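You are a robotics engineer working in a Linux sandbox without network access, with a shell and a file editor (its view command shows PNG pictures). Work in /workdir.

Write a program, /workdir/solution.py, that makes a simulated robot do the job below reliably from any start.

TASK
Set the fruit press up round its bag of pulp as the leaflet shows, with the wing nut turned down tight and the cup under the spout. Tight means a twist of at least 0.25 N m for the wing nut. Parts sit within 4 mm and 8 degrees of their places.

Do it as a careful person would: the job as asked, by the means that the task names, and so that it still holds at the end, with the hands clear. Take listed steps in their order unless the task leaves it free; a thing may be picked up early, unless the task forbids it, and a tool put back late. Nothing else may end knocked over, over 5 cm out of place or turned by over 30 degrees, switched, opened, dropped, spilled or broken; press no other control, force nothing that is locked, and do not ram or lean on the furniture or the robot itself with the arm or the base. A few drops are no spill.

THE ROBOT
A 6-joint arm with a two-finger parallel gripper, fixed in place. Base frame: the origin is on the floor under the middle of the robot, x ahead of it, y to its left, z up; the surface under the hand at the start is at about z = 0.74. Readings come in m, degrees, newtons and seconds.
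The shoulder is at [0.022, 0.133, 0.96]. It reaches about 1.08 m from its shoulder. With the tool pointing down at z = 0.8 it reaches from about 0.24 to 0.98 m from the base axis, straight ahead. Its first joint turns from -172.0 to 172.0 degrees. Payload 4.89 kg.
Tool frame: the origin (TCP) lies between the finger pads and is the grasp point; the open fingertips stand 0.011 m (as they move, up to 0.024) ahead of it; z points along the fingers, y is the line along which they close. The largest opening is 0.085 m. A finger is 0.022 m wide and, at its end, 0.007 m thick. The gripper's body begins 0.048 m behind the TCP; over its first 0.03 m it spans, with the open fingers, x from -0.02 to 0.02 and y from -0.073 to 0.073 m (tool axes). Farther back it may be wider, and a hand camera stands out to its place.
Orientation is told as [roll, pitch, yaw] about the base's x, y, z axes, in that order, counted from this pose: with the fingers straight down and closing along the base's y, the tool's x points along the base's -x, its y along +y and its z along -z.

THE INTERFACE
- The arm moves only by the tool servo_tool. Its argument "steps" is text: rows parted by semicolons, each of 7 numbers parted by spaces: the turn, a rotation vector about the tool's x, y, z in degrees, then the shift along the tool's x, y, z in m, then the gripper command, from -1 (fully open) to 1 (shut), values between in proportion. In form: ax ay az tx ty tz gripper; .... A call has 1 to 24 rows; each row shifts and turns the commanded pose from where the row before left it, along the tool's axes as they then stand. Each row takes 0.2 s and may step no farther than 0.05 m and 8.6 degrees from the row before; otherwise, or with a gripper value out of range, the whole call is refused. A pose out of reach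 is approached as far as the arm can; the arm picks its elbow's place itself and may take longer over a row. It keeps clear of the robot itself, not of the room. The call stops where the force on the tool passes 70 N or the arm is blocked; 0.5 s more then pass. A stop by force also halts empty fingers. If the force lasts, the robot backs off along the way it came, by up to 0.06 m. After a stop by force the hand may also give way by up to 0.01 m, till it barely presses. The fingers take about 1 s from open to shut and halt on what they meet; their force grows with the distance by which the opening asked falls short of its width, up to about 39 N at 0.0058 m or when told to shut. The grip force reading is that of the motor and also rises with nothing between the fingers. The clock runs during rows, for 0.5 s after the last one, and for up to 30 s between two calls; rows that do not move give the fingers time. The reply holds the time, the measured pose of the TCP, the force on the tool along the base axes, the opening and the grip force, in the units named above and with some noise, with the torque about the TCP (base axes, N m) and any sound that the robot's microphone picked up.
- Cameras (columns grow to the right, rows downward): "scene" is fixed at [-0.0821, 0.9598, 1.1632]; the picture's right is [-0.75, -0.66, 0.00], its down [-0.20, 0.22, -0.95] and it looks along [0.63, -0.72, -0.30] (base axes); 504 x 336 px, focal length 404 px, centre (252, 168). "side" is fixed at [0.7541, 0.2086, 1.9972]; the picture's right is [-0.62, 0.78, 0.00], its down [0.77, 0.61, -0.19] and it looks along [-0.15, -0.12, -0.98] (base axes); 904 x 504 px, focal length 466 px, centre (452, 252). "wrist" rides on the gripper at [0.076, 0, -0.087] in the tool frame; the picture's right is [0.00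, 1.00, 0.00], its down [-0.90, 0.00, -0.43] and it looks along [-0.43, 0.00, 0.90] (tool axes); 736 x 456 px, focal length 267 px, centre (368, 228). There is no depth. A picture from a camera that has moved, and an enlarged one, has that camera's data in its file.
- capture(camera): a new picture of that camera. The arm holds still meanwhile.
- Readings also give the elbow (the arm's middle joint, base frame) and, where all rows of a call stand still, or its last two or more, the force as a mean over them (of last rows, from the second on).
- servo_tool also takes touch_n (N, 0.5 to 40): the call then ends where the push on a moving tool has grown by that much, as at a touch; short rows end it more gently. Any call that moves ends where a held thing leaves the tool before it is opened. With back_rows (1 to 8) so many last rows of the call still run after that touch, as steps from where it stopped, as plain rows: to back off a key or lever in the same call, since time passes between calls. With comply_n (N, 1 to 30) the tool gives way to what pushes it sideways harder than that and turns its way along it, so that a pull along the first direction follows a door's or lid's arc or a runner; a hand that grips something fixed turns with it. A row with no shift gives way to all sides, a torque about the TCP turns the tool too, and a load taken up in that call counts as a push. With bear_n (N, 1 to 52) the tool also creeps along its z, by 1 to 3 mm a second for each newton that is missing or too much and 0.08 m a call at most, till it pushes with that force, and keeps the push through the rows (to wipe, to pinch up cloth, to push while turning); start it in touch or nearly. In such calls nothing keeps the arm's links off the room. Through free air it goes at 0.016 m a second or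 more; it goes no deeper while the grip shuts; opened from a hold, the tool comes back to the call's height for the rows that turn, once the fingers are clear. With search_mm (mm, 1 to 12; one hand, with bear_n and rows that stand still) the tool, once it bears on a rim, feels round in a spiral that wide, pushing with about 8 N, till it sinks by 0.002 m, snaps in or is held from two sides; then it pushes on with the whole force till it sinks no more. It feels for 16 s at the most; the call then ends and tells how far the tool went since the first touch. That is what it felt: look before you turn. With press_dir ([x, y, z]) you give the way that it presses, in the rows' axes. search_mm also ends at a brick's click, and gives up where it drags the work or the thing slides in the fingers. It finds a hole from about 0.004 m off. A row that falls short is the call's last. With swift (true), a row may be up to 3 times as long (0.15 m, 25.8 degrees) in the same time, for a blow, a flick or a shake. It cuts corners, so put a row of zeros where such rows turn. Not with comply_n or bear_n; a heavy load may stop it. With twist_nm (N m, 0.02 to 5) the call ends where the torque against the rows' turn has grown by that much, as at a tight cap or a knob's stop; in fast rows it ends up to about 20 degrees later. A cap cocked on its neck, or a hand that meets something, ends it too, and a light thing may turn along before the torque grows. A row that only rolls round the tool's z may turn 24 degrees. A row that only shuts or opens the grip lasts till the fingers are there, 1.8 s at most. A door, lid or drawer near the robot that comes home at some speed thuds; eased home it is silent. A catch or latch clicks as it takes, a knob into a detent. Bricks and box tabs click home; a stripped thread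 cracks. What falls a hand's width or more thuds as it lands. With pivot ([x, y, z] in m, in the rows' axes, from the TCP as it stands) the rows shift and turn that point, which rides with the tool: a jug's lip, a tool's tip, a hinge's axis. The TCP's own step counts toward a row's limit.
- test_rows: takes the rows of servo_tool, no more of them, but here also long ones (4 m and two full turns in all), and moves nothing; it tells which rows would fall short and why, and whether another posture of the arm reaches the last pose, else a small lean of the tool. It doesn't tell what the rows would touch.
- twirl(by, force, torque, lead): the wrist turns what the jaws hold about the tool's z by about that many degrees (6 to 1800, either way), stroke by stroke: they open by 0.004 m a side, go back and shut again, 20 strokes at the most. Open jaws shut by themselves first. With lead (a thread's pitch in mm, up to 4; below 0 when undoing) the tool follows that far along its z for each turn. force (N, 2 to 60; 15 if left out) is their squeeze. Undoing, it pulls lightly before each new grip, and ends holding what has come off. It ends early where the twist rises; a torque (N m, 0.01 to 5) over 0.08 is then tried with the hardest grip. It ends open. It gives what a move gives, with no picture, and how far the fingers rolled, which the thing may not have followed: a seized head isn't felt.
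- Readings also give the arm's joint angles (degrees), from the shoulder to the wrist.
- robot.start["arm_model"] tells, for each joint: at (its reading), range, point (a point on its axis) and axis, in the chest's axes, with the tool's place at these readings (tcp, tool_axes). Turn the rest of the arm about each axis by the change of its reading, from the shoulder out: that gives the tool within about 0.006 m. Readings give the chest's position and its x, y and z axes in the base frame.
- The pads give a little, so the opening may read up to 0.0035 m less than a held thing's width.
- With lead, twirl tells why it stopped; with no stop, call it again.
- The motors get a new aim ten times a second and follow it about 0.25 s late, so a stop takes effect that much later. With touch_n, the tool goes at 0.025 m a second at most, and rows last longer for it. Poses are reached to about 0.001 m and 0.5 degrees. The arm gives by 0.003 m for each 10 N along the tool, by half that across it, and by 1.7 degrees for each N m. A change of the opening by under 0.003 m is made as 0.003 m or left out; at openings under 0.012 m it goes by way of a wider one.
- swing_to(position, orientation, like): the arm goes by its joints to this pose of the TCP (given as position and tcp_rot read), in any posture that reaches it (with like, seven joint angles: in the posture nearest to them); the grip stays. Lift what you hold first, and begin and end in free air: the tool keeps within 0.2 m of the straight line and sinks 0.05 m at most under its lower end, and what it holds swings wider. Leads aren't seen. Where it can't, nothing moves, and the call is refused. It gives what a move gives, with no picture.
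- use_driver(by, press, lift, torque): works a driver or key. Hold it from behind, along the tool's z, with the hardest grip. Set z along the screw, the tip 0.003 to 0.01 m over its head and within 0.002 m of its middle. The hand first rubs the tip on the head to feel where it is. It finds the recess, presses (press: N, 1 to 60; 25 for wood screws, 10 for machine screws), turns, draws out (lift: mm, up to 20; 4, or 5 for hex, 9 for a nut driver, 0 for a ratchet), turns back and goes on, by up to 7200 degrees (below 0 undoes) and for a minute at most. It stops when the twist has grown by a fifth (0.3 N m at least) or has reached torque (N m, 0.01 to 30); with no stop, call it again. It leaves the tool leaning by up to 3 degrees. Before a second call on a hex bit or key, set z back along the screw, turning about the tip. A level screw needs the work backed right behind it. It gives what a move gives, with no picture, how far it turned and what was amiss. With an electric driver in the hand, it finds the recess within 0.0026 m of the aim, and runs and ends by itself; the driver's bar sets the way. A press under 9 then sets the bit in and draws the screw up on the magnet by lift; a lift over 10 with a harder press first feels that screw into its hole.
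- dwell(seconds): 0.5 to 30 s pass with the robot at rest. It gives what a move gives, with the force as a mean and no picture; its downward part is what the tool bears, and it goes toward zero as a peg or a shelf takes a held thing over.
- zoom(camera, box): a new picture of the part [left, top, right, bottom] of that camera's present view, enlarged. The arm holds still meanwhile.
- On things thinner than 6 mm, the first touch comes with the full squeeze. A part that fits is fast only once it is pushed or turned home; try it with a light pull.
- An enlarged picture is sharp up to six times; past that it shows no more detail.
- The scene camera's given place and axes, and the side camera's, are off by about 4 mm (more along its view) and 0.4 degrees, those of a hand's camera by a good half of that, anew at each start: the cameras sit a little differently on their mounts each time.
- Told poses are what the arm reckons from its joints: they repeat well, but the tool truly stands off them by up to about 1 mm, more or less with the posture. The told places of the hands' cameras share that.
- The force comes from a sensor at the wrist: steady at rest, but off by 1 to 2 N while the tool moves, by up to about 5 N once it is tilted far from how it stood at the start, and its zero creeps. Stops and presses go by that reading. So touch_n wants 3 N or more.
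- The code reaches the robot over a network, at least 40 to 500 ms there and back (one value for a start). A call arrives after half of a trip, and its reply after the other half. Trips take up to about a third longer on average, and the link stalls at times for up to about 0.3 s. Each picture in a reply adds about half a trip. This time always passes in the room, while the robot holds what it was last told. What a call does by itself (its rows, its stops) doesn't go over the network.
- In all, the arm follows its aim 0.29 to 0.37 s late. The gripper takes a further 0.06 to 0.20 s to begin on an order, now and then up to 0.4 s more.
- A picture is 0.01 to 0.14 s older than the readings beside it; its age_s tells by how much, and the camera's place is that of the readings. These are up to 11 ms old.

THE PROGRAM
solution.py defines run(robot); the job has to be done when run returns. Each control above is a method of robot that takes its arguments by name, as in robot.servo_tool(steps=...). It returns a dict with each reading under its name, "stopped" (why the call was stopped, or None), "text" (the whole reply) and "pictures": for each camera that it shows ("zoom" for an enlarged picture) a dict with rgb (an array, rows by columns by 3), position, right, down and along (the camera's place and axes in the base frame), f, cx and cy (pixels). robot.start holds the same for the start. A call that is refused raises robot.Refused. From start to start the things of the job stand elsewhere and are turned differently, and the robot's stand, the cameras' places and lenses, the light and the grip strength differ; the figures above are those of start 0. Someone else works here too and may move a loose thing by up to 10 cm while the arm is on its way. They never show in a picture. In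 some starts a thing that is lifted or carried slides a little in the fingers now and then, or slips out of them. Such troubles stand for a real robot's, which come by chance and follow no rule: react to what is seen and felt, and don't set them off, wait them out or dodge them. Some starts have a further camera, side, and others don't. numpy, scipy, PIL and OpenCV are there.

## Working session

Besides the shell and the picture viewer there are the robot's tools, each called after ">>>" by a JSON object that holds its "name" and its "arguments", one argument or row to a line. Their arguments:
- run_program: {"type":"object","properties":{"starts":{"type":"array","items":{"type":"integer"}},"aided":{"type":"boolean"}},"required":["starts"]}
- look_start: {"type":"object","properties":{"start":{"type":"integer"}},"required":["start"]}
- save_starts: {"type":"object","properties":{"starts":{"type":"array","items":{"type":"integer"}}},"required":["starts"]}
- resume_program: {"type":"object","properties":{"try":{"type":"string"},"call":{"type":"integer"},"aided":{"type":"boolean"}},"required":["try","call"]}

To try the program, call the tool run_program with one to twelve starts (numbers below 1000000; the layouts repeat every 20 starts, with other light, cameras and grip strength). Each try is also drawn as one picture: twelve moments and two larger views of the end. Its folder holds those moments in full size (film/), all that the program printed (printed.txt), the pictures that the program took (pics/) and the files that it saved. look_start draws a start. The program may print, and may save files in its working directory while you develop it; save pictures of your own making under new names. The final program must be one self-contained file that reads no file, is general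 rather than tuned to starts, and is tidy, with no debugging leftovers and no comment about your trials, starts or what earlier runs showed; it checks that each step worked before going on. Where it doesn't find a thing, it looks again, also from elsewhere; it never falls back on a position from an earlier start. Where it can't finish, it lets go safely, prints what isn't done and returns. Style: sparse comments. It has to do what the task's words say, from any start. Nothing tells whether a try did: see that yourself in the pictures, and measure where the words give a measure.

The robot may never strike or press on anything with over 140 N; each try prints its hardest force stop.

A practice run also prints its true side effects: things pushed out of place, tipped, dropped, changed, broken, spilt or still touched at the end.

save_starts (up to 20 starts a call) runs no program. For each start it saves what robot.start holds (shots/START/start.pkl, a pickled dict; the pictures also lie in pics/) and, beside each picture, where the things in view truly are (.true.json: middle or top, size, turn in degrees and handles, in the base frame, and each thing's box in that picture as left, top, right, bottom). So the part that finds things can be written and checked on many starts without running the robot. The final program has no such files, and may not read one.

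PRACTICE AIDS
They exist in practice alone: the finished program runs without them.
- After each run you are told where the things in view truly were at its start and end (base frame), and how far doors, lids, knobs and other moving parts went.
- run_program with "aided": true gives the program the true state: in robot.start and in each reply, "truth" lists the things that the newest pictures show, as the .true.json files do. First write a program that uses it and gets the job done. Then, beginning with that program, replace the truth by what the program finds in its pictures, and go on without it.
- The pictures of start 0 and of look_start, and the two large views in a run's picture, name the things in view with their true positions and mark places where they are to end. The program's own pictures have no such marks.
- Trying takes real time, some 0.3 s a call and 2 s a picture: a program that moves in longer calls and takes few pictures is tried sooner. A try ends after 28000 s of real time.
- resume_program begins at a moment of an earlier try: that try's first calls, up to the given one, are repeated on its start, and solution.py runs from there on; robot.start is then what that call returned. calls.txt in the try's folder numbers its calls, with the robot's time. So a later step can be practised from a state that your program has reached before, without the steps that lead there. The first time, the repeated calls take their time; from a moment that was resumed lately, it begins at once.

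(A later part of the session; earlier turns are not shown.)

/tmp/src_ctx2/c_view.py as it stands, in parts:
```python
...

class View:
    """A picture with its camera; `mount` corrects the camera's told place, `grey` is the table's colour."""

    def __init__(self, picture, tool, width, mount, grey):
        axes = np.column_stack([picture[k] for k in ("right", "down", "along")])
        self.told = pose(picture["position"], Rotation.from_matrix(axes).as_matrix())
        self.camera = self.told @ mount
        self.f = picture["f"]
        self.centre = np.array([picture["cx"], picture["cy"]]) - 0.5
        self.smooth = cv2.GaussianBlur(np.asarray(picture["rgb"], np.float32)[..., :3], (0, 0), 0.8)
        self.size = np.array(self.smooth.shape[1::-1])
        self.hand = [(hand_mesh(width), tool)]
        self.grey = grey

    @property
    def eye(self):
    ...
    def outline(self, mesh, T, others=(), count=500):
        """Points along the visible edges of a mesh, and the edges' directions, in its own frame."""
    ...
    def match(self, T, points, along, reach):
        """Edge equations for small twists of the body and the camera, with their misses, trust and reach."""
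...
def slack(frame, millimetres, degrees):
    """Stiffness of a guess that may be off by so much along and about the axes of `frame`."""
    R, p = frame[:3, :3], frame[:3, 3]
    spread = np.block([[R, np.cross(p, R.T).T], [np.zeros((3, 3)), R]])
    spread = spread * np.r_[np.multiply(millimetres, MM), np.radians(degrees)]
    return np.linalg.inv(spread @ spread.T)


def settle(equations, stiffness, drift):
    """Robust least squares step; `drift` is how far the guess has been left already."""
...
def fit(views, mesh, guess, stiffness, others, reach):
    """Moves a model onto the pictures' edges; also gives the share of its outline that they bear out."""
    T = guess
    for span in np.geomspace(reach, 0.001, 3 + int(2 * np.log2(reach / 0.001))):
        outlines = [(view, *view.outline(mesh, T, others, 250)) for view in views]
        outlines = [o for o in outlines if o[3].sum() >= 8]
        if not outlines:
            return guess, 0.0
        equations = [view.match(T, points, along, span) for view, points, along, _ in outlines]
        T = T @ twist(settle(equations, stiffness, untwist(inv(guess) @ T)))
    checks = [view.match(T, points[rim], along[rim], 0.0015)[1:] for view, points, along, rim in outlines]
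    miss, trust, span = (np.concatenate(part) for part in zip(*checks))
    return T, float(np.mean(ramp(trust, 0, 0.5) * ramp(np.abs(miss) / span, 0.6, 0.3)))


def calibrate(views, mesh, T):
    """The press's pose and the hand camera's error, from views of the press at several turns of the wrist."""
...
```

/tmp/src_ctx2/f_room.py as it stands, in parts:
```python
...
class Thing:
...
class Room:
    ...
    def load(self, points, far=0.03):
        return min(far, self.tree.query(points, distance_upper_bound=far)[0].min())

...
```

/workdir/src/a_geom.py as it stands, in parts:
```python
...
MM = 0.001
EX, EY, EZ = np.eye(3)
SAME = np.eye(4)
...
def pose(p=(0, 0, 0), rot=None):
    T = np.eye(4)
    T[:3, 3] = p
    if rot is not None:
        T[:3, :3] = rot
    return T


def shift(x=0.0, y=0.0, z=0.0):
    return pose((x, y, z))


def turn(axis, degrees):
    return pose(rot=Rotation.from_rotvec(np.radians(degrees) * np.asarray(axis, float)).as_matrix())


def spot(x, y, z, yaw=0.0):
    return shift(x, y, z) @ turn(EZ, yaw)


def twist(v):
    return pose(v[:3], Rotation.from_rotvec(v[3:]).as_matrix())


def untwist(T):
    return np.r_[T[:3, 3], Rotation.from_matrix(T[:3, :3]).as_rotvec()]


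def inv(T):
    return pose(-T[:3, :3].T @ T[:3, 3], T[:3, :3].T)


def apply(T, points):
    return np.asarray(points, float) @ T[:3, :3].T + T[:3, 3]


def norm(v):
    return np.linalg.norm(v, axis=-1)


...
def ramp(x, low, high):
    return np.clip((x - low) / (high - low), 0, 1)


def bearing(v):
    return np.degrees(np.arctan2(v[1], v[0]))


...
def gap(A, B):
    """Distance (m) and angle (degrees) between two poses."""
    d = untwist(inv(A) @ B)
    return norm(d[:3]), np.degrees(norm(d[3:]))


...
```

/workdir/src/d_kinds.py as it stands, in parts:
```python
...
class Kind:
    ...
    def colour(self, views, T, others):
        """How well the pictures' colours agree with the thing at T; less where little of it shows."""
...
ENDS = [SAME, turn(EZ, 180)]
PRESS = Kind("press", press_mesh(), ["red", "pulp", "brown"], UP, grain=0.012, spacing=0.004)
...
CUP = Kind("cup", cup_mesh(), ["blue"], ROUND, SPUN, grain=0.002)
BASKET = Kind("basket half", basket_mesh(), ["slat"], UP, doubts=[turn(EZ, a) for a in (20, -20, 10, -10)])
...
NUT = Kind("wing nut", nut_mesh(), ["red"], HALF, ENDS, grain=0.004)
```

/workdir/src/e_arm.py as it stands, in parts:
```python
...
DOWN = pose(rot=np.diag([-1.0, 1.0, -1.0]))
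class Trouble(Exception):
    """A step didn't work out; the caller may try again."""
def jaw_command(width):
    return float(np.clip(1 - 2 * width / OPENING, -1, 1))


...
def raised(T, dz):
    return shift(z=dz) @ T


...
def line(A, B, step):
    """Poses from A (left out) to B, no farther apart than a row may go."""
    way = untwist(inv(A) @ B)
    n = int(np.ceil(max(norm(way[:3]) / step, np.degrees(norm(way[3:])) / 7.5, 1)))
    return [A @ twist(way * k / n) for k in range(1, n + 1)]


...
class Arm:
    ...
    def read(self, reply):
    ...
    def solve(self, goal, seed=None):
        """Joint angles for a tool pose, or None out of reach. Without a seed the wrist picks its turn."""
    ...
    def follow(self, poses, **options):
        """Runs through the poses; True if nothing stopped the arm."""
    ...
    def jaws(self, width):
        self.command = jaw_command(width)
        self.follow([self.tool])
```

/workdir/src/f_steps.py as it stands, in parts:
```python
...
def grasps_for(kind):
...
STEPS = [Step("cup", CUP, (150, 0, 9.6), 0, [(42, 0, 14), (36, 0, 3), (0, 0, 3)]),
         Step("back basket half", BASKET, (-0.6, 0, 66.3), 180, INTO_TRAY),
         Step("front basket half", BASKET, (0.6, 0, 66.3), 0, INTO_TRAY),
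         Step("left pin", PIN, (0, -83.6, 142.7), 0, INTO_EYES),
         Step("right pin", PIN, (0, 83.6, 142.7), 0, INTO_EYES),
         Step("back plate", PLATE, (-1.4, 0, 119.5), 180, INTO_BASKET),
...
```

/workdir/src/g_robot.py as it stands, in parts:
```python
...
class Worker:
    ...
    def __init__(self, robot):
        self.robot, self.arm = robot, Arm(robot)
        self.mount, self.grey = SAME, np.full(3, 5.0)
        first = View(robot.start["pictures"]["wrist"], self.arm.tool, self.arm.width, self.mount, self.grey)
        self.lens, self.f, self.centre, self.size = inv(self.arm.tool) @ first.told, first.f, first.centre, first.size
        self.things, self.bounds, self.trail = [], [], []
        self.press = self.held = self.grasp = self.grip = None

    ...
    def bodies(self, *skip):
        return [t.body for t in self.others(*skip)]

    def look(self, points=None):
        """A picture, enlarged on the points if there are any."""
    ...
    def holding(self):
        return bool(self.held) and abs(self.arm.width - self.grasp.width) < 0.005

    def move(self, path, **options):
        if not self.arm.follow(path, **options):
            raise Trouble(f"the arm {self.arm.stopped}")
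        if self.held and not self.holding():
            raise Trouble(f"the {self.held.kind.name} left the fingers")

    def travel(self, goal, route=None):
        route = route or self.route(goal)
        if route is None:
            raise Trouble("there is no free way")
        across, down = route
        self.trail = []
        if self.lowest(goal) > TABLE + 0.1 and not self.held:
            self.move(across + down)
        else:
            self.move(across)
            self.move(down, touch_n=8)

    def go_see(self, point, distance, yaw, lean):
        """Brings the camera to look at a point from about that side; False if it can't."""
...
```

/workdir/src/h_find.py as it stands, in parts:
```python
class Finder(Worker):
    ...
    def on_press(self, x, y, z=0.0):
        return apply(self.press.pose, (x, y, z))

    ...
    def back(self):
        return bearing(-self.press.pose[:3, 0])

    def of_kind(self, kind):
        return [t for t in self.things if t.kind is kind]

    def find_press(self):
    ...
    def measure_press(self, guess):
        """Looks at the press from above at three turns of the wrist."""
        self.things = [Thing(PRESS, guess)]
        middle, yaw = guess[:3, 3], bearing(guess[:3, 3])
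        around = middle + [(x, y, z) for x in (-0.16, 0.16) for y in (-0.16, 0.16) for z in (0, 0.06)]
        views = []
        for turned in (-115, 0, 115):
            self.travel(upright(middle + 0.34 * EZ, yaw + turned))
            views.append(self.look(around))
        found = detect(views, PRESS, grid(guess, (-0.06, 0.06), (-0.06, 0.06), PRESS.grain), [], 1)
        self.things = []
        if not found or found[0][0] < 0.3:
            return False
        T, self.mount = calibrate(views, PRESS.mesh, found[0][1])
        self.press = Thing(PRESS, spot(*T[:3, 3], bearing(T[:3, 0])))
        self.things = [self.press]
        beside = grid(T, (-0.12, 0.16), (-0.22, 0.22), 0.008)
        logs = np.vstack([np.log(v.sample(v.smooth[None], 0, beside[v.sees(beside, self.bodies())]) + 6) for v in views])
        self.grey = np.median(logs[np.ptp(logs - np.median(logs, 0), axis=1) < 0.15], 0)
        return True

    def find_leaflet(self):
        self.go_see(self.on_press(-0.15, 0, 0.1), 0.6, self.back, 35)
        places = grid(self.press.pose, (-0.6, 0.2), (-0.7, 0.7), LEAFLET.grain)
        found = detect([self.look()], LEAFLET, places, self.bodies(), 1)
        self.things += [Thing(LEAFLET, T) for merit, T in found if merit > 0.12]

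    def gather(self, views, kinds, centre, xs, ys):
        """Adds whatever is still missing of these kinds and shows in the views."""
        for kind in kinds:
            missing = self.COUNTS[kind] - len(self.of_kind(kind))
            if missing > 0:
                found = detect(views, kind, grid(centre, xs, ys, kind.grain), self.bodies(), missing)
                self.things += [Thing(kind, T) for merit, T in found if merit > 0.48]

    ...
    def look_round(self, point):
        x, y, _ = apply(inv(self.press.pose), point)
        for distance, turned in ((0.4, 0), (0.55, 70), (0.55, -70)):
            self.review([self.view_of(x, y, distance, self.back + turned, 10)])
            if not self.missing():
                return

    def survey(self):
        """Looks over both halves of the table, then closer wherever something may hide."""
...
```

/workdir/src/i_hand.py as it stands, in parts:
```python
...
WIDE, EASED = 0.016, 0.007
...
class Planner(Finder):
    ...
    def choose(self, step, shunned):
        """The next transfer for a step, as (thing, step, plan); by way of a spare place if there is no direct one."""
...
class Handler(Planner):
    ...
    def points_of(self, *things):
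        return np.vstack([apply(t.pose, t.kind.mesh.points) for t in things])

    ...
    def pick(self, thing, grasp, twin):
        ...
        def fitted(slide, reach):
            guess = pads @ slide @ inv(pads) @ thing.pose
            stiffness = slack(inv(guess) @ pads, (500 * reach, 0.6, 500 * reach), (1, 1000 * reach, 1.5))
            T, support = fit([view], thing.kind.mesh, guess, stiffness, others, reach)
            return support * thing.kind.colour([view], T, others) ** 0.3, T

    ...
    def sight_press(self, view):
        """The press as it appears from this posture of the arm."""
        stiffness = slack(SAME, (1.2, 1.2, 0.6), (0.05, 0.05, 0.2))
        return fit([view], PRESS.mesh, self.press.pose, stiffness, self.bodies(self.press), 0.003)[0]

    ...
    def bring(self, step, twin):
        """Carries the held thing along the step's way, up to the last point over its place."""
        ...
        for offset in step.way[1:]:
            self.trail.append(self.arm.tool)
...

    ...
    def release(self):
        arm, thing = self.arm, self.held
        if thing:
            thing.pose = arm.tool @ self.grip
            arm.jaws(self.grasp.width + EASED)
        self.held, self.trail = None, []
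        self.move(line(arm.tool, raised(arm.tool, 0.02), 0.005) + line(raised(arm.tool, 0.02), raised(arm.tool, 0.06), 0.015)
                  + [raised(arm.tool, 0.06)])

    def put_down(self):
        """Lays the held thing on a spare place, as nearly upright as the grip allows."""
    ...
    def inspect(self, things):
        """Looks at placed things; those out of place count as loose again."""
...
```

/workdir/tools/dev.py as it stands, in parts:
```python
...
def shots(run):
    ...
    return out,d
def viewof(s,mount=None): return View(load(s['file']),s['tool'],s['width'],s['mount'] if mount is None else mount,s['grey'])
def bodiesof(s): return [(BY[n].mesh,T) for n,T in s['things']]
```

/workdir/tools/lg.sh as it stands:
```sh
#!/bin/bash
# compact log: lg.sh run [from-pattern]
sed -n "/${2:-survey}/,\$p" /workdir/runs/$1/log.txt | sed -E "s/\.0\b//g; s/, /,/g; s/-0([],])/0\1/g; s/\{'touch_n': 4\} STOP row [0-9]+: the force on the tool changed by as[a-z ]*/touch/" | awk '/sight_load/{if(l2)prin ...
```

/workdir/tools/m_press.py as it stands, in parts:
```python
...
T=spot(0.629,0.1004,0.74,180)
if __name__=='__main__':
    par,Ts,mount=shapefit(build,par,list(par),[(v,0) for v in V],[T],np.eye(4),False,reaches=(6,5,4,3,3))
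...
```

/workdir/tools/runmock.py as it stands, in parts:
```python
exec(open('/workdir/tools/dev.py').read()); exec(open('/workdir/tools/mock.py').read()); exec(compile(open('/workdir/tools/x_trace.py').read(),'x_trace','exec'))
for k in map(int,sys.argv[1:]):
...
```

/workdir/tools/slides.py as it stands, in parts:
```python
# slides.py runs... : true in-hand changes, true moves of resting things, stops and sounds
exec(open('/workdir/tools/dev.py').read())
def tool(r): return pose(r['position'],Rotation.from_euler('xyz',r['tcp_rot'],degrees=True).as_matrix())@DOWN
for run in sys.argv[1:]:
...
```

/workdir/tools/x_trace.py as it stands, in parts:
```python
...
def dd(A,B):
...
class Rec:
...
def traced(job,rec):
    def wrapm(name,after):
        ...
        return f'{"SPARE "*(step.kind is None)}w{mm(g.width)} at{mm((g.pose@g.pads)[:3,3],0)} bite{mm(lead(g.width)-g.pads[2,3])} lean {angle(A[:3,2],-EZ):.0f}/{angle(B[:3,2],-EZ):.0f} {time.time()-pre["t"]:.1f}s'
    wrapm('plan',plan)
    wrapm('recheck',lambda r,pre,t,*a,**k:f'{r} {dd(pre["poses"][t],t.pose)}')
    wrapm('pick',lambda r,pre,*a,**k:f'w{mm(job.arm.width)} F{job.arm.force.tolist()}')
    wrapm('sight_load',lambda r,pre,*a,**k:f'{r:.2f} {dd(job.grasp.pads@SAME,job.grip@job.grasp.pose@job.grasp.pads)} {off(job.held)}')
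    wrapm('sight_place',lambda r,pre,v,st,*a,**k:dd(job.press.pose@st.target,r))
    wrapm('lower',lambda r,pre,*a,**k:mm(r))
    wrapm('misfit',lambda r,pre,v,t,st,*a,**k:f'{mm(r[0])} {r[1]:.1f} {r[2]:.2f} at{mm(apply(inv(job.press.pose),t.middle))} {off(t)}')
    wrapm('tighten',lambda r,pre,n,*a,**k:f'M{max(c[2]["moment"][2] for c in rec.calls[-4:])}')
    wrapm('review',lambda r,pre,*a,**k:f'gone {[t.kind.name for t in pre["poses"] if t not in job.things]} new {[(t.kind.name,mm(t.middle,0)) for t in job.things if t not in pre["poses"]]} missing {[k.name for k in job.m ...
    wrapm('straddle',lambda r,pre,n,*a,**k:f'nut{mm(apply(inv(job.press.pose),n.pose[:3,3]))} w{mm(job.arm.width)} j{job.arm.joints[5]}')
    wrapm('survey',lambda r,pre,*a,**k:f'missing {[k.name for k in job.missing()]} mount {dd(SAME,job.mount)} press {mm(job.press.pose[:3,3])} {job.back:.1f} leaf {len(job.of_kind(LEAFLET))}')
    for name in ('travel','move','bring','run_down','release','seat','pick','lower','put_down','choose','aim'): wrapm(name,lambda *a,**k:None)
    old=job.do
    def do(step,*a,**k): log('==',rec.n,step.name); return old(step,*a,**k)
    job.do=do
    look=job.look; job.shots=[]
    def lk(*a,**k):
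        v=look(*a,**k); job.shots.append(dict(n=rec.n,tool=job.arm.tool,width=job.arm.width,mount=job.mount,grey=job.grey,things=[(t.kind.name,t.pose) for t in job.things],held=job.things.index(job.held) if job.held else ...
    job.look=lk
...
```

```bash
cd /workdir; cat > tools/cal.py <<'E'
exec(open('/workdir/tools/dev.py').read())
TRUE={0:(.63,.1,180),1:(.63,.05,180),2:(.73,.05,180),3:(.78,0,180),12:(.78,.1,180),13:(.4455,-.4455,135),17:(.63,.05,180)}
def tool(r): return pose(r['position'],Rotation.from_euler('xyz',r['tcp_rot'],degrees=True).as_matrix())@DOWN
L0=pose((0.076,0,-0.087),(turn(EY,-25.5)@turn(EZ,90))[:3,:3])
def calviews(run,own=False):
    S,d=shots(run); ns=[n for n in S if abs(S[n]['tool'][2,3]-1.08)<.01 and n<16]
    V=[viewof(S[n],SAME) for n in ns]
    if own:
        for v,n in zip(V,ns): v.told=v.camera=S[n]['tool']@L0
    return V,S,ns
def rms(V,T):
    out=[]
    for v in V:
        p,a,r=v.outline(PRESS.mesh,T); J,miss,trust,span=v.match(T,p,a,.0015); out.append(round(float(np.mean(ramp(trust,0,.5)*ramp(abs(miss)/span,.6,.3))),2))
    return out
if __name__=='__main__':
  for run in ['011_start0','013_start1','014_start1']+[f'014_start{k}' for k in (2,3,12,13,17)]:
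    k=int(run.split('start')[1]); x,y,yaw=TRUE[k]; P=spot(x,y,.74,yaw)
    for own in (0,1):
      out=[]
      for g in (P,P@shift(.004,0),P@shift(-.004,.003)):
        V,S,ns=calviews(run,own); T,m=calibrate(V,PRESS.mesh,g); out.append(str(np.round(np.r_[(T-P)[:2,3]*1000,m[:3,3]*1000,np.degrees(untwist(m)[3:])],1).tolist()).replace(' ','')+str(np.round(np.mean(rms(V,T)),2)))
      print(run,own,*out)
E
python3 tools/cal.py
```

```text
011_start0 0 [-1.2,0.4,0.5,0.2,1.1,0.1,-0.1,-0.0]0.87 [-1.2,0.4,0.5,0.2,1.0,0.1,-0.1,-0.0]0.87 [-1.2,0.4,0.5,0.2,1.1,0.1,-0.1,-0.0]0.87
011_start0 1 [-0.3,-0.2,0.6,0.6,0.9,0.1,-0.0,-0.0]0.87 [-0.3,-0.2,0.6,0.6,0.9,0.1,-0.0,-0.0]0.87 [-0.3,-0.2,0.6,0.6,0.9,0.1,-0.0,-0.0]0.87
013_start1 0 [1.2,-0.4,1.5,-2.3,3.8,0.0,0.2,0.1]0.86 [-1.0,0.7,0.1,-2.4,3.9,0.0,0.1,0.0]0.55 [3.6,-1.9,0.2,-0.6,4.6,-0.0,0.2,0.1]0.56
013_start1 1 [-0.1,-0.6,1.4,-2.0,3.7,0.0,0.3,0.1]0.86 [-0.1,-0.6,1.4,-2.0,3.7,0.0,0.3,0.1]0.86 [2.3,-2.1,0.3,-0.1,4.5,-0.0,0.2,0.1]0.56
014_start1 0 [1.2,-0.4,1.5,-2.4,3.8,0.0,0.3,0.1]0.86 [1.2,-0.4,1.5,-2.4,3.8,0.0,0.3,0.1]0.86 [3.6,-1.9,0.1,-0.7,4.5,-0.0,0.2,0.1]0.56
014_start1 1 [-0.1,-0.6,1.5,-2.0,3.7,0.0,0.3,0.1]0.86 [-0.1,-0.6,1.5,-2.0,3.7,0.0,0.3,0.1]0.86 [2.3,-2.1,0.2,-0.5,4.5,-0.1,0.2,0.1]0.56
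014_start2 0 [-1.5,0.5,0.5,1.3,-7.8,-0.1,-0.0,-0.0]0.87 [-1.5,0.5,0.5,1.3,-7.8,-0.1,-0.0,-0.0]0.87 [-1.5,0.5,0.5,1.3,-7.8,-0.1,-0.0,-0.0]0.87
014_start2 1 [-0.7,0.9,0.5,1.3,-8.0,-0.2,-0.0,-0.0]0.87 [-0.7,0.9,0.5,1.3,-8.0,-0.2,-0.0,-0.0]0.87 [-0.7,0.9,0.5,1.3,-8.0,-0.2,-0.0,-0.0]0.87
014_start3 0 [0.1,-1.2,-0.9,1.6,4.8,0.0,-0.0,0.0]0.85 [0.1,-1.2,-0.9,1.6,4.8,0.0,-0.0,0.0]0.85 [0.1,-1.2,-0.9,1.6,4.8,0.0,-0.0,0.0]0.85
014_start3 1 [-0.4,0.3,-1.0,1.8,4.7,0.0,-0.0,0.0]0.84 [-0.4,0.3,-1.0,1.8,4.7,0.0,-0.0,0.0]0.84 [0.6,-2.3,-0.1,-0.1,3.7,0.1,-0.1,-0.0]0.53
014_start12 0 [-0.3,-0.2,0.6,1.5,-2.7,-0.1,-0.1,-0.1]0.81 [-0.3,-0.2,0.6,1.5,-2.7,-0.1,-0.1,-0.1]0.81 [-0.3,-0.2,0.6,1.5,-2.7,-0.1,-0.1,-0.1]0.81
014_start12 1 [-0.1,0.3,0.7,1.8,-2.7,-0.1,-0.2,-0.1]0.81 [-0.1,0.3,0.7,1.8,-2.7,-0.1,-0.2,-0.1]0.81 [-0.1,0.3,0.7,1.8,-2.7,-0.1,-0.2,-0.1]0.81
014_start13 0 [-1.6,-1.1,-2.0,0.9,0.7,0.2,-0.2,-0.0]0.87 [-1.6,-1.1,-2.0,0.9,0.7,0.2,-0.2,-0.0]0.87 [-1.6,-1.1,-2.0,0.9,0.7,0.2,-0.2,-0.0]0.88
014_start13 1 [0.4,-0.8,-2.0,1.2,0.7,0.2,-0.2,-0.0]0.88 [0.4,-0.8,-2.0,1.2,0.7,0.2,-0.2,-0.0]0.88 [1.4,-3.2,0.1,0.5,0.4,0.1,-0.2,-0.1]0.56
014_start17 0 [-0.8,0.2,-3.1,0.4,1.2,0.1,0.1,0.1]0.86 [-0.8,0.2,-3.1,0.4,1.2,0.1,0.1,0.1]0.86 [1.7,-0.8,-0.6,0.1,1.1,0.0,0.1,0.1]0.55
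014_start17 1 [1.1,-0.6,-2.9,0.7,1.1,0.1,0.1,0.1]0.85 [1.1,-0.6,-2.9,0.7,1.1,0.1,0.1,0.1]0.85 [1.1,-0.6,-2.9,0.7,1.1,0.1,0.1,0.1]0.85
```

```bash
cd /workdir; tools/lg.sh 014_start17 'wing nut' 130 | head -14; tools/lg.sh 014_start12 'survey' 150 | sed -n '8,22p'; python3 tools/slides.py 014_start{1,2,3,12,13,17} | cut -c1-150; cat > /tmp/a.py <<'E'
exec(open('/workdir/tools/dev.py').read())
d=pickle.load(open('/workdir/runs/014_start17/rec.pkl','rb')); print(d['start']['arm_model']['range'])
for n in range(300,330):
    name,k,r=d['calls'][n-1]
    if name=='servo_tool': print(n,k['steps'].count(';')+1,r['joint angles'][-1],r['tcp_rot'],r['position'],r['width'],r['stopped'])
E
python3 /tmp/a.py
```

```text
== 289 wing nut
  289 plan w32 at[0,0,13] bite8 lean 0/0 0.0s
  293 recheck True [1.4,0.6,0][0,0,0.5]
  304 L0.93[3.1,0.7,-0.4][0.5,2,-0.1]T[1,0,0]tilt0 P[-0.1,0.1,-0.2][0,0,0] low 13.6
  314 straddle nut[-1.2,-0.6,223.3] w48.5 j-9
  323 straddle nut[-0.4,0.6,222.8] w48.5 j-9.2
  332 straddle nut[-0.8,-0.6,221.3] w48.5 j-9.3
  341 straddle nut[-1.4,0,220.8] w48.5 j-8.9
  350 straddle nut[-0.4,0.3,220] w48.5 j-9
  359 straddle nut[-1.5,0.4,218.7] w48.5 j-9.1
  368 straddle nut[-0.6,-0.3,217.8] w48.5 j-8.4
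  377 straddle nut[-1.2,0.5,216.7] w48.5 j-8.7
  386 straddle nut[-1,-0.1,215.9] w48.5 j-8
  396 straddle nut[-0.8,-0.5,216.1] w48.5 j175.4
  55 plan w10.1 at[70,0,78] bite11 lean 20/20 0.1s
  59 recheck True [-0.6,0.1,0][0,0,0.2]
  69 L0.89[-0.1,0.5,-0.1][2.5,-0.2,-0.3]T[0,1,-1]tilt1 P[-0.3,-0.3,0][0,0,0] low 0.5
  74 misfit 0.6 0.2 0.89 at[-39.4,0.4,110.2] T[0,1,0]tilt0
== 74 front basket half
  74 plan w10.1 at[70,0,78] bite7 lean 20/20 0.2s
  77 recheck False [0,0,0][0,0,0]
  82 review gone ['basket half'] new [('basket half',[972,354,784])] missing []
== 82 front basket half
  82 plan w10.1 at[70,0,78] bite11 lean 20/20 0.0s
  85 recheck True [-0.3,0,0][0,0,-0.2]
  96 L0.91[-0.9,-1.3,0.6][-2.4,-0.3,0]T[1,1,0]tilt1 P[0,1,-0.1][0,0,0] low -0.3
  101 misfit 0.9 0.2 0.86 at[-39,0.3,110.2] T[0,1,0]tilt0
  101 misfit 0.7 0.2 0.90 at[39.1,-0.2,110.2] T[1,0,0]tilt0
== 101 left pin
014_start1
  54 enamel cup (gripped at 48, 18s ago) slid [0.0, -3.0, -1.0] tilt 0 (-0)
  87 enamel cup (gripped at 79, 20s ago) slid [0.0, -3.0, -1.0] tilt 1 (-0)
  125 enamel cup (gripped at 119, 18s ago) slid [0.0, -3.0, -1.0] tilt 0 (-0)
  155 enamel cup (gripped at 149, 17s ago) slid [0.0, -3.0, -1.0] tilt 0 (-0)
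  185 enamel cup (gripped at 179, 17s ago) slid [0.0, -3.0, -1.0] tilt 0 (-0)
  216 enamel cup (gripped at 210, 17s ago) slid [0.0, -2.0, -1.0] tilt 0 (-0)
  250 enamel cup (gripped at 244, 17s ago) slid [1.0, -3.0, -0.0] tilt 0 (-0)
014_start2

014_start3

014_start12
  67 basket half (gripped at 62, 14s ago) slid [0.0, -1.0, -2.0] tilt 3 (+3)
  280 pressure disc (gripped at 274, 13s ago) slid [-1.0, -0.0, 1.0] tilt 4 (+4)
  282 pressure disc (gripped at 274, 16s ago) slid [-1.0, -0.0, 1.0] tilt 1 (-1)
  450 t1110 STOP stopped in row 3: the held thing left the tool; the commande held None since None z0.242 w0.0605
014_start13
  204 press block (gripped at 199, 11s ago) slid [0.0, -3.0, -3.0] tilt 7 (-10)
014_start17
  63 basket half (gripped at 58, 12s ago) slid [-0.0, -2.0, -2.0] tilt 3 (+3)
  121 locking pin (gripped at 116, 8s ago) slid [-0.0, -4.0, 0.0] tilt 0 (-0)
  141 half moon plate (gripped at 134, 15s ago) slid [-1.0, -3.0, 1.0] tilt 0 (-0)
[[-170.0, 170.0], [-95.0, 112.0], [0.0, 0.0], [2.0, 164.0], [-66.0, 273.0], [-170.0, 170.0], [-175.0, 175.0]]
300 2 -9.0 [0.2, -0.3, 0.2] [0.6283, 0.0487, 1.019] 0.0318 None
301 2 -8.8 [0.2, -0.2, 0.2] [0.6297, 0.0505, 1.0186] 0.0318 None
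303 5 -9.0 [0.3, -1.7, 0.2] [0.6317, 0.0495, 1.0068] 0.0318 None
305 2 -9.0 [0.3, -1.7, 0.2] [0.6317, 0.0495, 1.0068] 0.0318 None
306 19 -9.1 [0.6, -2.0, 0.2] [0.6318, 0.0494, 0.9937] 0.0318 stopped in row 11: the force on the tool changed by as much as was asked; the commanded pose now lies on the row's line, as far along as the tool got
307 24 171.6 [0.6, -1.5, -179.8] [0.6293, 0.05, 0.9926] 0.0318 None
308 2 171.6 [0.6, -1.5, -179.8] [0.6293, 0.05, 0.9926] 0.0318 None
309 1 171.6 [0.6, -1.5, -179.8] [0.6294, 0.05, 0.9926] 0.0485 None
310 3 171.7 [0.6, -2.0, -179.8] [0.6263, 0.0503, 1.0233] 0.0485 None
311 24 4.9 [0.0, -0.2, -13.5] [0.6314, 0.0493, 1.0259] 0.0485 None
312 4 -8.7 [0.0, -0.2, 0.1] [0.6313, 0.0493, 1.0259] 0.0485 None
314 8 -9.0 [0.0, -0.2, 0.6] [0.6304, 0.0508, 0.9924] 0.0485 None
315 1 -9.1 [-0.1, -0.2, 0.6] [0.6302, 0.0497, 0.9926] 0.0318 None
316 24 170.8 [-0.1, -0.2, -179.3] [0.6311, 0.0497, 0.9916] 0.0318 None
317 2 170.8 [-0.1, -0.2, -179.3] [0.6311, 0.0497, 0.9916] 0.0318 None
318 1 170.8 [0.0, -0.2, -179.4] [0.6311, 0.0497, 0.9916] 0.0485 None
319 3 171.1 [0.0, -0.2, -179.4] [0.6302, 0.0529, 1.0222] 0.0485 None
320 24 4.6 [0.0, 0.1, -13.3] [0.6316, 0.0481, 1.0223] 0.0485 None
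321 4 -8.9 [0.0, 0.1, 0.2] [0.6313, 0.0482, 1.0223] 0.0485 None
323 8 -9.2 [0.0, 0.1, 0.7] [0.6296, 0.0496, 0.9916] 0.0485 None
324 1 -9.2 [0.0, 0.1, 0.7] [0.6296, 0.0498, 0.991] 0.0318 None
325 24 170.7 [-0.1, 0.4, -179.3] [0.6314, 0.0497, 0.9898] 0.0318 None
326 2 170.7 [-0.1, 0.4, -179.3] [0.6314, 0.0497, 0.9898] 0.0318 None
327 1 170.9 [-0.1, 0.4, -179.5] [0.6314, 0.0497, 0.9898] 0.0485 None
328 3 171.0 [0.0, -0.3, -179.5] [0.6291, 0.0499, 1.0209] 0.0485 None
329 24 4.5 [0.3, -0.3, -13.1] [0.6322, 0.0497, 1.0235] 0.0485 None
```

```bash
cd /workdir; python3 - <<'E'
import re
def sub(f,a,b,n=1):
    s=open(f).read(); assert a in s,(f,a); open(f,'w').write(s.replace(a,b) if n==0 else s.replace(a,b,n))
f='src/c_view.py'
sub(f,'''class View:
    """A picture with its camera; `mount` corrects the camera's told place, `grey` is the table's colour."""

    def __init__(self, picture, tool, width, mount, grey):
        axes = np.column_stack([picture[k] for k in ("right", "down", "along")])
        self.told = pose(picture["position"], Rotation.from_matrix(axes).as_matrix())
        self.camera = self.told @ mount
''','''def camera_of(picture):
    axes = np.column_stack([picture[k] for k in ("right", "down", "along")])
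    return pose(picture["position"], Rotation.from_matrix(axes).as_matrix())


class View:
    """A picture of the hand camera; `lens` is its place on the tool and `grey` the table's colour."""

    def __init__(self, picture, tool, width, lens, grey):
        self.tool, self.camera = tool, tool @ lens
''')
s=open(f).read()
a=s.index('    checks = [view.match(T, points[rim]'); 
s=s[:a]+'''    return T, borne_out(outlines, T)


def borne_out(outlines, T):
    checks = [view.match(T, points[rim], along[rim], 0.0015)[1:] for view, points, along, rim in outlines]
    miss, trust, span = (np.concatenate(part) for part in zip(*checks))
    return float(np.mean(ramp(trust, 0, 0.5) * ramp(np.abs(miss) / span, 0.6, 0.3)))


def calibrate(views, mesh, guess, lens):
    """Fits a thing and the camera's place on the tool to views at several turns of the wrist: (support, pose, lens)."""
    T, error = guess, SAME
    stiffness = block_diag(slack(SAME, (20, 20, 0.4), (0.1, 0.1, 10)), slack(SAME, (3, 3, 5), (0.3, 0.3, 0.3)))
    for span in (0.012, 0.008, 0.006, 0.005, 0.004, 0.003, 0.002, 0.0015, 0.001, 0.001):
        for view in views:
            view.camera = view.tool @ lens @ error
        outlines = [(view, *view.outline(mesh, T)) for view in views]
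        outlines = [o for o in outlines if o[3].sum() >= 8]
        if len(outlines) < len(views):
            return 0.0, guess, lens
        equations = [view.match(T, points, along, span) for view, points, along, _ in outlines]
        step = settle(equations, stiffness / len(views), np.r_[untwist(inv(guess) @ T), untwist(error)])
        T, error = T @ twist(step[:6]), error @ twist(step[6:])
    return borne_out(outlines, T), T, lens @ error


'''
open(f,'w').write(s)
f='src/g_robot.py'
sub(f,'''        self.mount, self.grey = SAME, np.full(3, 5.0)
        first = View(robot.start["pictures"]["wrist"], self.arm.tool, self.arm.width, self.mount, self.grey)
        self.lens, self.f, self.centre, self.size = inv(self.arm.tool) @ first.told, first.f, first.centre, first.size
''','''        picture = robot.start["pictures"]["wrist"]
        self.lens, self.grey = inv(self.arm.tool) @ camera_of(picture), np.full(3, 5.0)
        first = View(picture, self.arm.tool, self.arm.width, self.lens, self.grey)
        self.f, self.centre, self.size = first.f, first.centre, first.size
''')
sub(f,'self.arm.width, self.mount, self.grey)','self.arm.width, self.lens, self.grey)')
f='src/h_find.py'
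sub(f,'''        if not found or found[0][0] < 0.3:
            return False
        T, self.mount = calibrate(views, PRESS.mesh, found[0][1])
''','''        support, T, lens = 0.0, found[0][1] if found else guess, self.lens
        for x, y in [(0, 0), (4, 0), (-4, 0), (0, 4), (0, -4), (7, 7), (-7, 7), (7, -7), (-7, -7)]:
            if support < 0.78:
                tried = calibrate(views, PRESS.mesh, T @ shift(x * MM, y * MM), self.lens)
                support, T, lens = max((support, T, lens), tried, key=lambda fitted: fitted[0])
        if support < 0.62:
            return False
        self.lens = lens
''')
sub('tools/dev.py',"def viewof(s,mount=None): return View(load(s['file']),s['tool'],s['width'],s['mount'] if mount is None else mount,s['grey'])",
"""L0=pose((0.076,0,-0.087),(turn(EY,-25.5)@turn(EZ,90))[:3,:3])
def viewof(s,lens=None):
    p=load(s['file'])
    if lens is None: lens=s['lens'] if 'lens' in s else inv(s['tool'])@camera_of(p)@s['mount']
    return View(p,s['tool'],s['width'],lens,s['grey'])""")
sub('tools/x_trace.py',"mount=job.mount","lens=job.lens")
sub('tools/x_trace.py',"mount {dd(SAME,job.mount)}","lens {dd(pose((0.076,0,-0.087),(turn(EY,-25.5)@turn(EZ,90))[:3,:3]),job.lens)}")
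E
cat > tools/cal.py <<'E'
exec(open('/workdir/tools/dev.py').read())
TRUE={0:(.63,.1,180),1:(.63,.05,180),2:(.73,.05,180),3:(.78,0,180),12:(.78,.1,180),13:(.4455,-.4455,135),17:(.63,.05,180)}
def calviews(run):
    S,d=shots(run); ns=[n for n in S if abs(S[n]['tool'][2,3]-1.08)<.01 and n<16]
    return [viewof(S[n],L0) for n in ns]
if __name__=='__main__':
  for run in ['011_start0','013_start1','014_start1']+[f'014_start{k}' for k in (2,3,12,13,17)]:
    k=int(run.split('start')[1]); x,y,yaw=TRUE[k]; P=spot(x,y,.74,yaw); V=calviews(run); out=[]; t0=time.time()
    for a in [(0,0),(4,0),(-4,3),(0,-5),(8,0),(-8,0),(0,8),(7,-7),(-12,-5)]:
        s,T,l=calibrate(V,PRESS.mesh,P@shift(*np.array(a)*MM),L0); out.append(f'{s:.2f}:{norm((T-P)[:2,3])*1000:.1f}')
    print(run,*out,round((time.time()-t0)/9,1))
E
python3 tools/cal.py
```

```text
011_start0 0.89:0.4 0.89:0.4 0.89:0.4 0.89:0.4 0.89:0.4 0.89:0.3 0.89:0.4 0.89:0.4 0.46:5.3 0.2
013_start1 0.87:0.6 0.87:0.6 0.87:0.6 0.87:0.6 0.87:0.6 0.87:0.6 0.87:0.6 0.56:2.5 0.35:7.5 0.2
014_start1 0.87:0.6 0.87:0.6 0.87:0.6 0.87:0.6 0.87:0.6 0.87:0.6 0.87:0.6 0.87:0.6 0.36:8.2 0.2
014_start2 0.89:1.1 0.89:1.1 0.89:1.1 0.89:1.1 0.89:1.1 0.89:1.1 0.89:1.1 0.89:1.1 0.88:1.1 0.2
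014_start3 0.86:0.4 0.86:0.4 0.86:0.4 0.86:0.4 0.86:0.4 0.86:0.4 0.53:2.3 0.86:0.4 0.37:6.8 0.2
014_start12 0.84:0.3 0.84:0.3 0.84:0.3 0.84:0.3 0.84:0.3 0.84:0.3 0.84:0.3 0.84:0.3 0.43:4.5 0.2
014_start13 0.90:0.9 0.90:0.9 0.90:0.9 0.90:0.9 0.90:0.9 0.90:0.9 0.90:0.9 0.54:1.9 0.58:3.2 0.2
014_start17 0.87:1.2 0.87:1.2 0.87:1.2 0.87:1.2 0.87:1.2 0.87:1.2 0.87:1.2 0.87:1.2 0.38:4.9 0.2
```

```bash
cd /workdir; python3 - <<'E'
def sub(f,a,b,n=1):
    s=open(f).read(); assert a in s,(f,a); open(f,'w').write(s.replace(a,b) if n==0 else s.replace(a,b,n))
f='src/h_find.py'
s=open(f).read()
a=s.index('        support, T, lens = 0.0, found'); b=s.index('        self.lens = lens')
s=s[:a]+'''        guesses = [T @ shift(x, y) for _, T in [*found, (0, guess)] for x in (-0.006, 0, 0.006) for y in (-0.006, 0, 0.006)]
        support, T, lens = max((calibrate(views, PRESS.mesh, T, self.lens) for T in guesses), key=lambda c: c[0])
        if support < 0.65:
            return False
'''+s[b:]
open(f,'w').write(s)
sub(f,"self.things += [Thing(kind, T) for merit, T in found if merit > 0.48]",
"""things = [Thing(kind, T) for merit, T in found if merit > 0.48]
                self.things += [t for t in things if not self.over_board(t.middle, 0.005)]""")
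sub(f,'''    def of_kind(self, kind):''','''    def over_board(self, points, margin=0.0):
        x, y, _ = apply(inv(self.press.pose), points).T
        return (np.abs(x - 0.0441) < 0.1477 + margin) & (np.abs(y) < 0.1077 + margin)

    def of_kind(self, kind):''')
f='src/g_robot.py'
sub(f,'''    def travel(self, goal, route=None):''','''    def withdraw(self, goal):
        """Takes the open fingers away; a stop as they lose touch with something is no matter."""
        if not any(self.arm.follow(line(self.arm.tool, goal, 0.008) + [goal]) for _ in range(3)):
            raise Trouble(f"the arm {self.arm.stopped}")

    def travel(self, goal, route=None):''')
f='src/i_hand.py'
sub(f,'''        self.move(line(arm.tool, raised(arm.tool, 0.02), 0.005) + line(raised(arm.tool, 0.02), raised(arm.tool, 0.06), 0.015)
                  + [raised(arm.tool, 0.06)])
''','''        self.withdraw(raised(arm.tool, 0.06))
''')
open('src/j_job.py','w').write('''

# ---------------------------------------------------------------- the wing nut

PITCH, TIGHT, WING_PLAY = 0.002, 0.65, 60


class Screwer(Handler):
    def clockwise(self, nut, degrees, stride, sink=0.0):
        axis, turns = pose(nut.pose[:3, 3]), np.linspace(0, degrees, 1 + int(np.ceil(degrees / stride)))
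        return [axis @ spot(0, 0, -sink * a / 360, -a) @ inv(axis) @ self.arm.tool for a in [*turns[1:], degrees, degrees]]

    def sight_nut(self, nut):
        """Measures the nut's height and turn on the spindle."""
        view = self.look(self.points_of(nut, *self.of_kind(BASKET)))
        middle = (*self.sight_press(view)[:2, 3], nut.pose[2, 3])
        best = (0.0, nut.pose)
        for turned, dz in [(0, 0)] + [(a, dz) for dz in (0, 0.006, -0.006) for a in range(0, 180, 15)]:
            if best[0] < 0.7:
                guess = raised(spot(*middle, bearing(nut.pose[:3, 0]) + turned), dz)
                T, support = fit([view], NUT.mesh, guess, slack(SAME, (1, 1, 2), (0.5, 0.5, 8)), self.bodies(nut), 0.005)
                best = max(best, (support * NUT.colour([view], T, self.bodies(nut)), T), key=lambda b: b[0])
        if best[0] < 0.4:
            raise Trouble("the wing nut isn't seen on the spindle")
        nut.pose = spot(*best[1][:3, 3], bearing(best[1][:3, 0]))

    def straddle(self, nut, width):
        """Brings the open fingers down beside the hub, with the wrist wound back."""
        arm, self.grasp = self.arm, grasps_for(NUT)[0]

        def goal():
            poses = [nut.pose @ twin @ self.grasp.pose for twin in ENDS]
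            return min(poses, key=lambda T: np.inf if arm.solve(T) is None else (arm.solve(T)[5] + 160) % 360)

        arm.command = jaw_command(width)
        for _ in range(2):
            self.travel(raised(goal(), 0.04))
            self.sight_nut(nut)
            if gap(arm.tool, goal())[1] < 10:
                return self.move(line(arm.tool, goal(), 0.005) + [goal()], touch_n=6)
        raise Trouble("the fingers don't get beside the wing nut")

    def turn_hub(self, nut):
        """One stroke with the hub in the fingers; True if the nut ran freely."""
        arm = self.arm
        free = arm.follow(self.clockwise(nut, max(120 - arm.joints[5], 2), 7.5, 1.5 * PITCH), twist_nm=0.15)
        nut.pose = arm.tool @ self.grip
        return free

    def push_wings(self, nut):
        """One stroke with the open fingers on the wings, since the pads would slip on the hub; True if tight."""
        arm = self.arm
        rest, start, tight = arm.moment[2], arm.joints[5], False
        for _ in range(int((160 - start) / 6)):
            arm.follow(self.clockwise(nut, 6, 2), twist_nm=2 * TIGHT)
            tight = arm.moment[2] - rest > TIGHT
            if tight:
                break
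        nut.pose = nut.pose @ turn(EZ, -max(arm.joints[5] - start - WING_PLAY, 0))
        self.withdraw(arm.tool @ turn(EZ, -20))
        return tight

    def screw_down(self, nut):
        """Runs the nut down by its hub and tightens it; True if it is tight on the washer."""
        seat, bears, troubles = (self.press.pose @ nut.step.target)[2, 3], False, 0
        for _ in range(30):
            try:
                self.straddle(nut, 0.06 if bears else self.grasp.width + WIDE)
                height = nut.pose[2, 3] - seat
                tight = bears and height < 0.004 and self.push_wings(nut)
                if not bears:
                    self.arm.jaws(0)
                    self.held, self.grip = nut, inv(self.arm.tool) @ nut.pose
                    bears = not self.turn_hub(nut) or height < -0.001
                bears = bears and height < 0.004
                self.release()
                if tight:
                    return True
            except Trouble:
                self.release()
                troubles += 1
                if troubles > 3:
                    break
        return False


# ---------------------------------------------------------------- the job

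class Job(Screwer):
    def let_go(self):
        """Backs out the way it came and puts down what is still held."""
        arm = self.arm
        for _ in range(3):
            arm.follow([arm.tool] * 3)
            if self.held and not self.holding():
                self.held.pose = self.arm.tool @ self.grip
                self.things.remove(self.held)
                self.held = None
            while self.trail:
                arm.follow(line(arm.tool, self.trail.pop(), 0.005), touch_n=12)
            if not self.held:
                return arm.jaws(max(arm.width + EASED, 0.03))
            with suppress(Trouble):
                return self.put_down()

    def do(self, step, shunned):
        thing, goal, (grasp, taken, twin) = self.choose(step, shunned)
        before = thing.middle
        try:
            self.pick(thing, grasp, taken)
            self.bring(goal, twin)
            self.seat(goal, twin)
            if goal.kind is NUT:
                self.turn_hub(thing)
            self.release()
        except Trouble:
            self.let_go()
            self.look_round(thing.middle)
            if thing in self.things and norm(thing.middle - before) < 0.005:
                shunned.append(grasp)
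            return
        if goal is step:
            thing.step = step
            if step.kind is NUT and not self.screw_down(thing):
                thing.step = None
                raise Trouble("the wing nut doesn't come tight")
            self.inspect([t for t in self.things if t.step and norm(t.step.target[:3, 3] - step.target[:3, 3]) < 0.06
                          and t.step.target[2, 3] == step.target[2, 3]])

    def undone(self):
        return [step for step in STEPS if all(t.step is not step for t in self.things)]

    def work(self):
        self.find_press()
        self.find_leaflet()
        self.survey()
        tries, shunned = Counter(), []
        while self.undone():
            step = self.undone()[0]
            tries[step] += 1
            if tries[step] > 8:
                raise Trouble(f"the {step.name} doesn't get into its place")
            self.do(step, shunned)
            if not self.undone():
                self.go_see(self.on_press(0.1, 0, 0.05), 0.4, self.back, 20)
                self.inspect(self.of_kind(CUP))


def run(robot):
    Job(robot).work()
''')
sub('tools/x_trace.py',"wrapm('tighten',lambda r,pre,n,*a,**k:f'M{max(c[2][\"moment\"][2] for c in rec.calls[-4:])}')","wrapm('push_wings',lambda r,pre,n,*a,**k:f'{r} M{max(c[2][\"moment\"][2] for c in rec.calls[-4:])}')")
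sub('tools/x_trace.py',"'run_down',","'withdraw','sight_nut',")
E
python3 tools/build.py tools/x_trace.py; (python3 tools/runmock.py 17 & python3 tools/runmock.py 13; wait); tail -22 /tmp/mock17/log.txt | cut -c1-150
```

```text
troubles: 0
17 done 14 t650 calls276 pics77 real88 (np.float64(-0.0035), 'wing nut', 269)
troubles: 0
13 done 14 t645 calls274 pics76 real97 (np.float64(-0.0035), 'wing nut', 267)
== 285 wing nut
  285 plan w32.0 at[0.0, 0.0, 13.0] bite8.0 lean 0/0 0.1s
  289 recheck True [-1.2,0.4,-0.0][0.0,0.0,-0.0]
  292 pick w32.0 F[0, 0, 0]
  297 sight_load 0.98 [-0.9,-0.0,1.8][-0.0,0.1,0.0] 
  297 sight_place [-0.1,0.0,0.0][0.0,-0.0,0.0]
  299 sight_load 0.98 [-0.9,-0.0,1.9][-0.0,0.0,0.0] 
  299 sight_place [-0.1,-0.0,0.1][0.0,-0.0,0.0]
    301 t474 {'touch_n': 4} STOP  z 256.0 F [0, 0, 0] M [0, 0, 0.0] w 32.0
  301 lower 13.4
  309 straddle nut[-0.3, -0.1, 224.2] w48.0 j-59.98308458747397
  319 straddle nut[-0.3, -0.1, 222.7] w48.0 j-59.996932149066524
  329 straddle nut[-0.3, -0.1, 221.2] w48.0 j-60.00301224130485
  339 straddle nut[-0.3, -0.0, 219.7] w48.0 j-59.99679912226183
  349 straddle nut[-0.3, -0.0, 218.2] w48.0 j-60.004146376272544
  359 straddle nut[-0.3, -0.0, 216.7] w48.0 j-59.99609105717565
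  369 straddle nut[-0.3, -0.0, 215.2] w48.0 j-60.00490078058485
    371 t611 {'twist_nm': 0.15} STOP  z 243.8 F [0, 0, 0] M [0, 0, 0.0] w 32.0
  377 straddle nut[-0.2, 0.0, 215.1] w60.0 j-38.41204116276346
  394 push_wings True M0.72
  396 misfit 1.5 0.0 0.44 at[-0.2, 0.0, 228.1] 
  399 misfit 0.2 0.0 0.99 at[150.2, -0.0, 30.9] 
```

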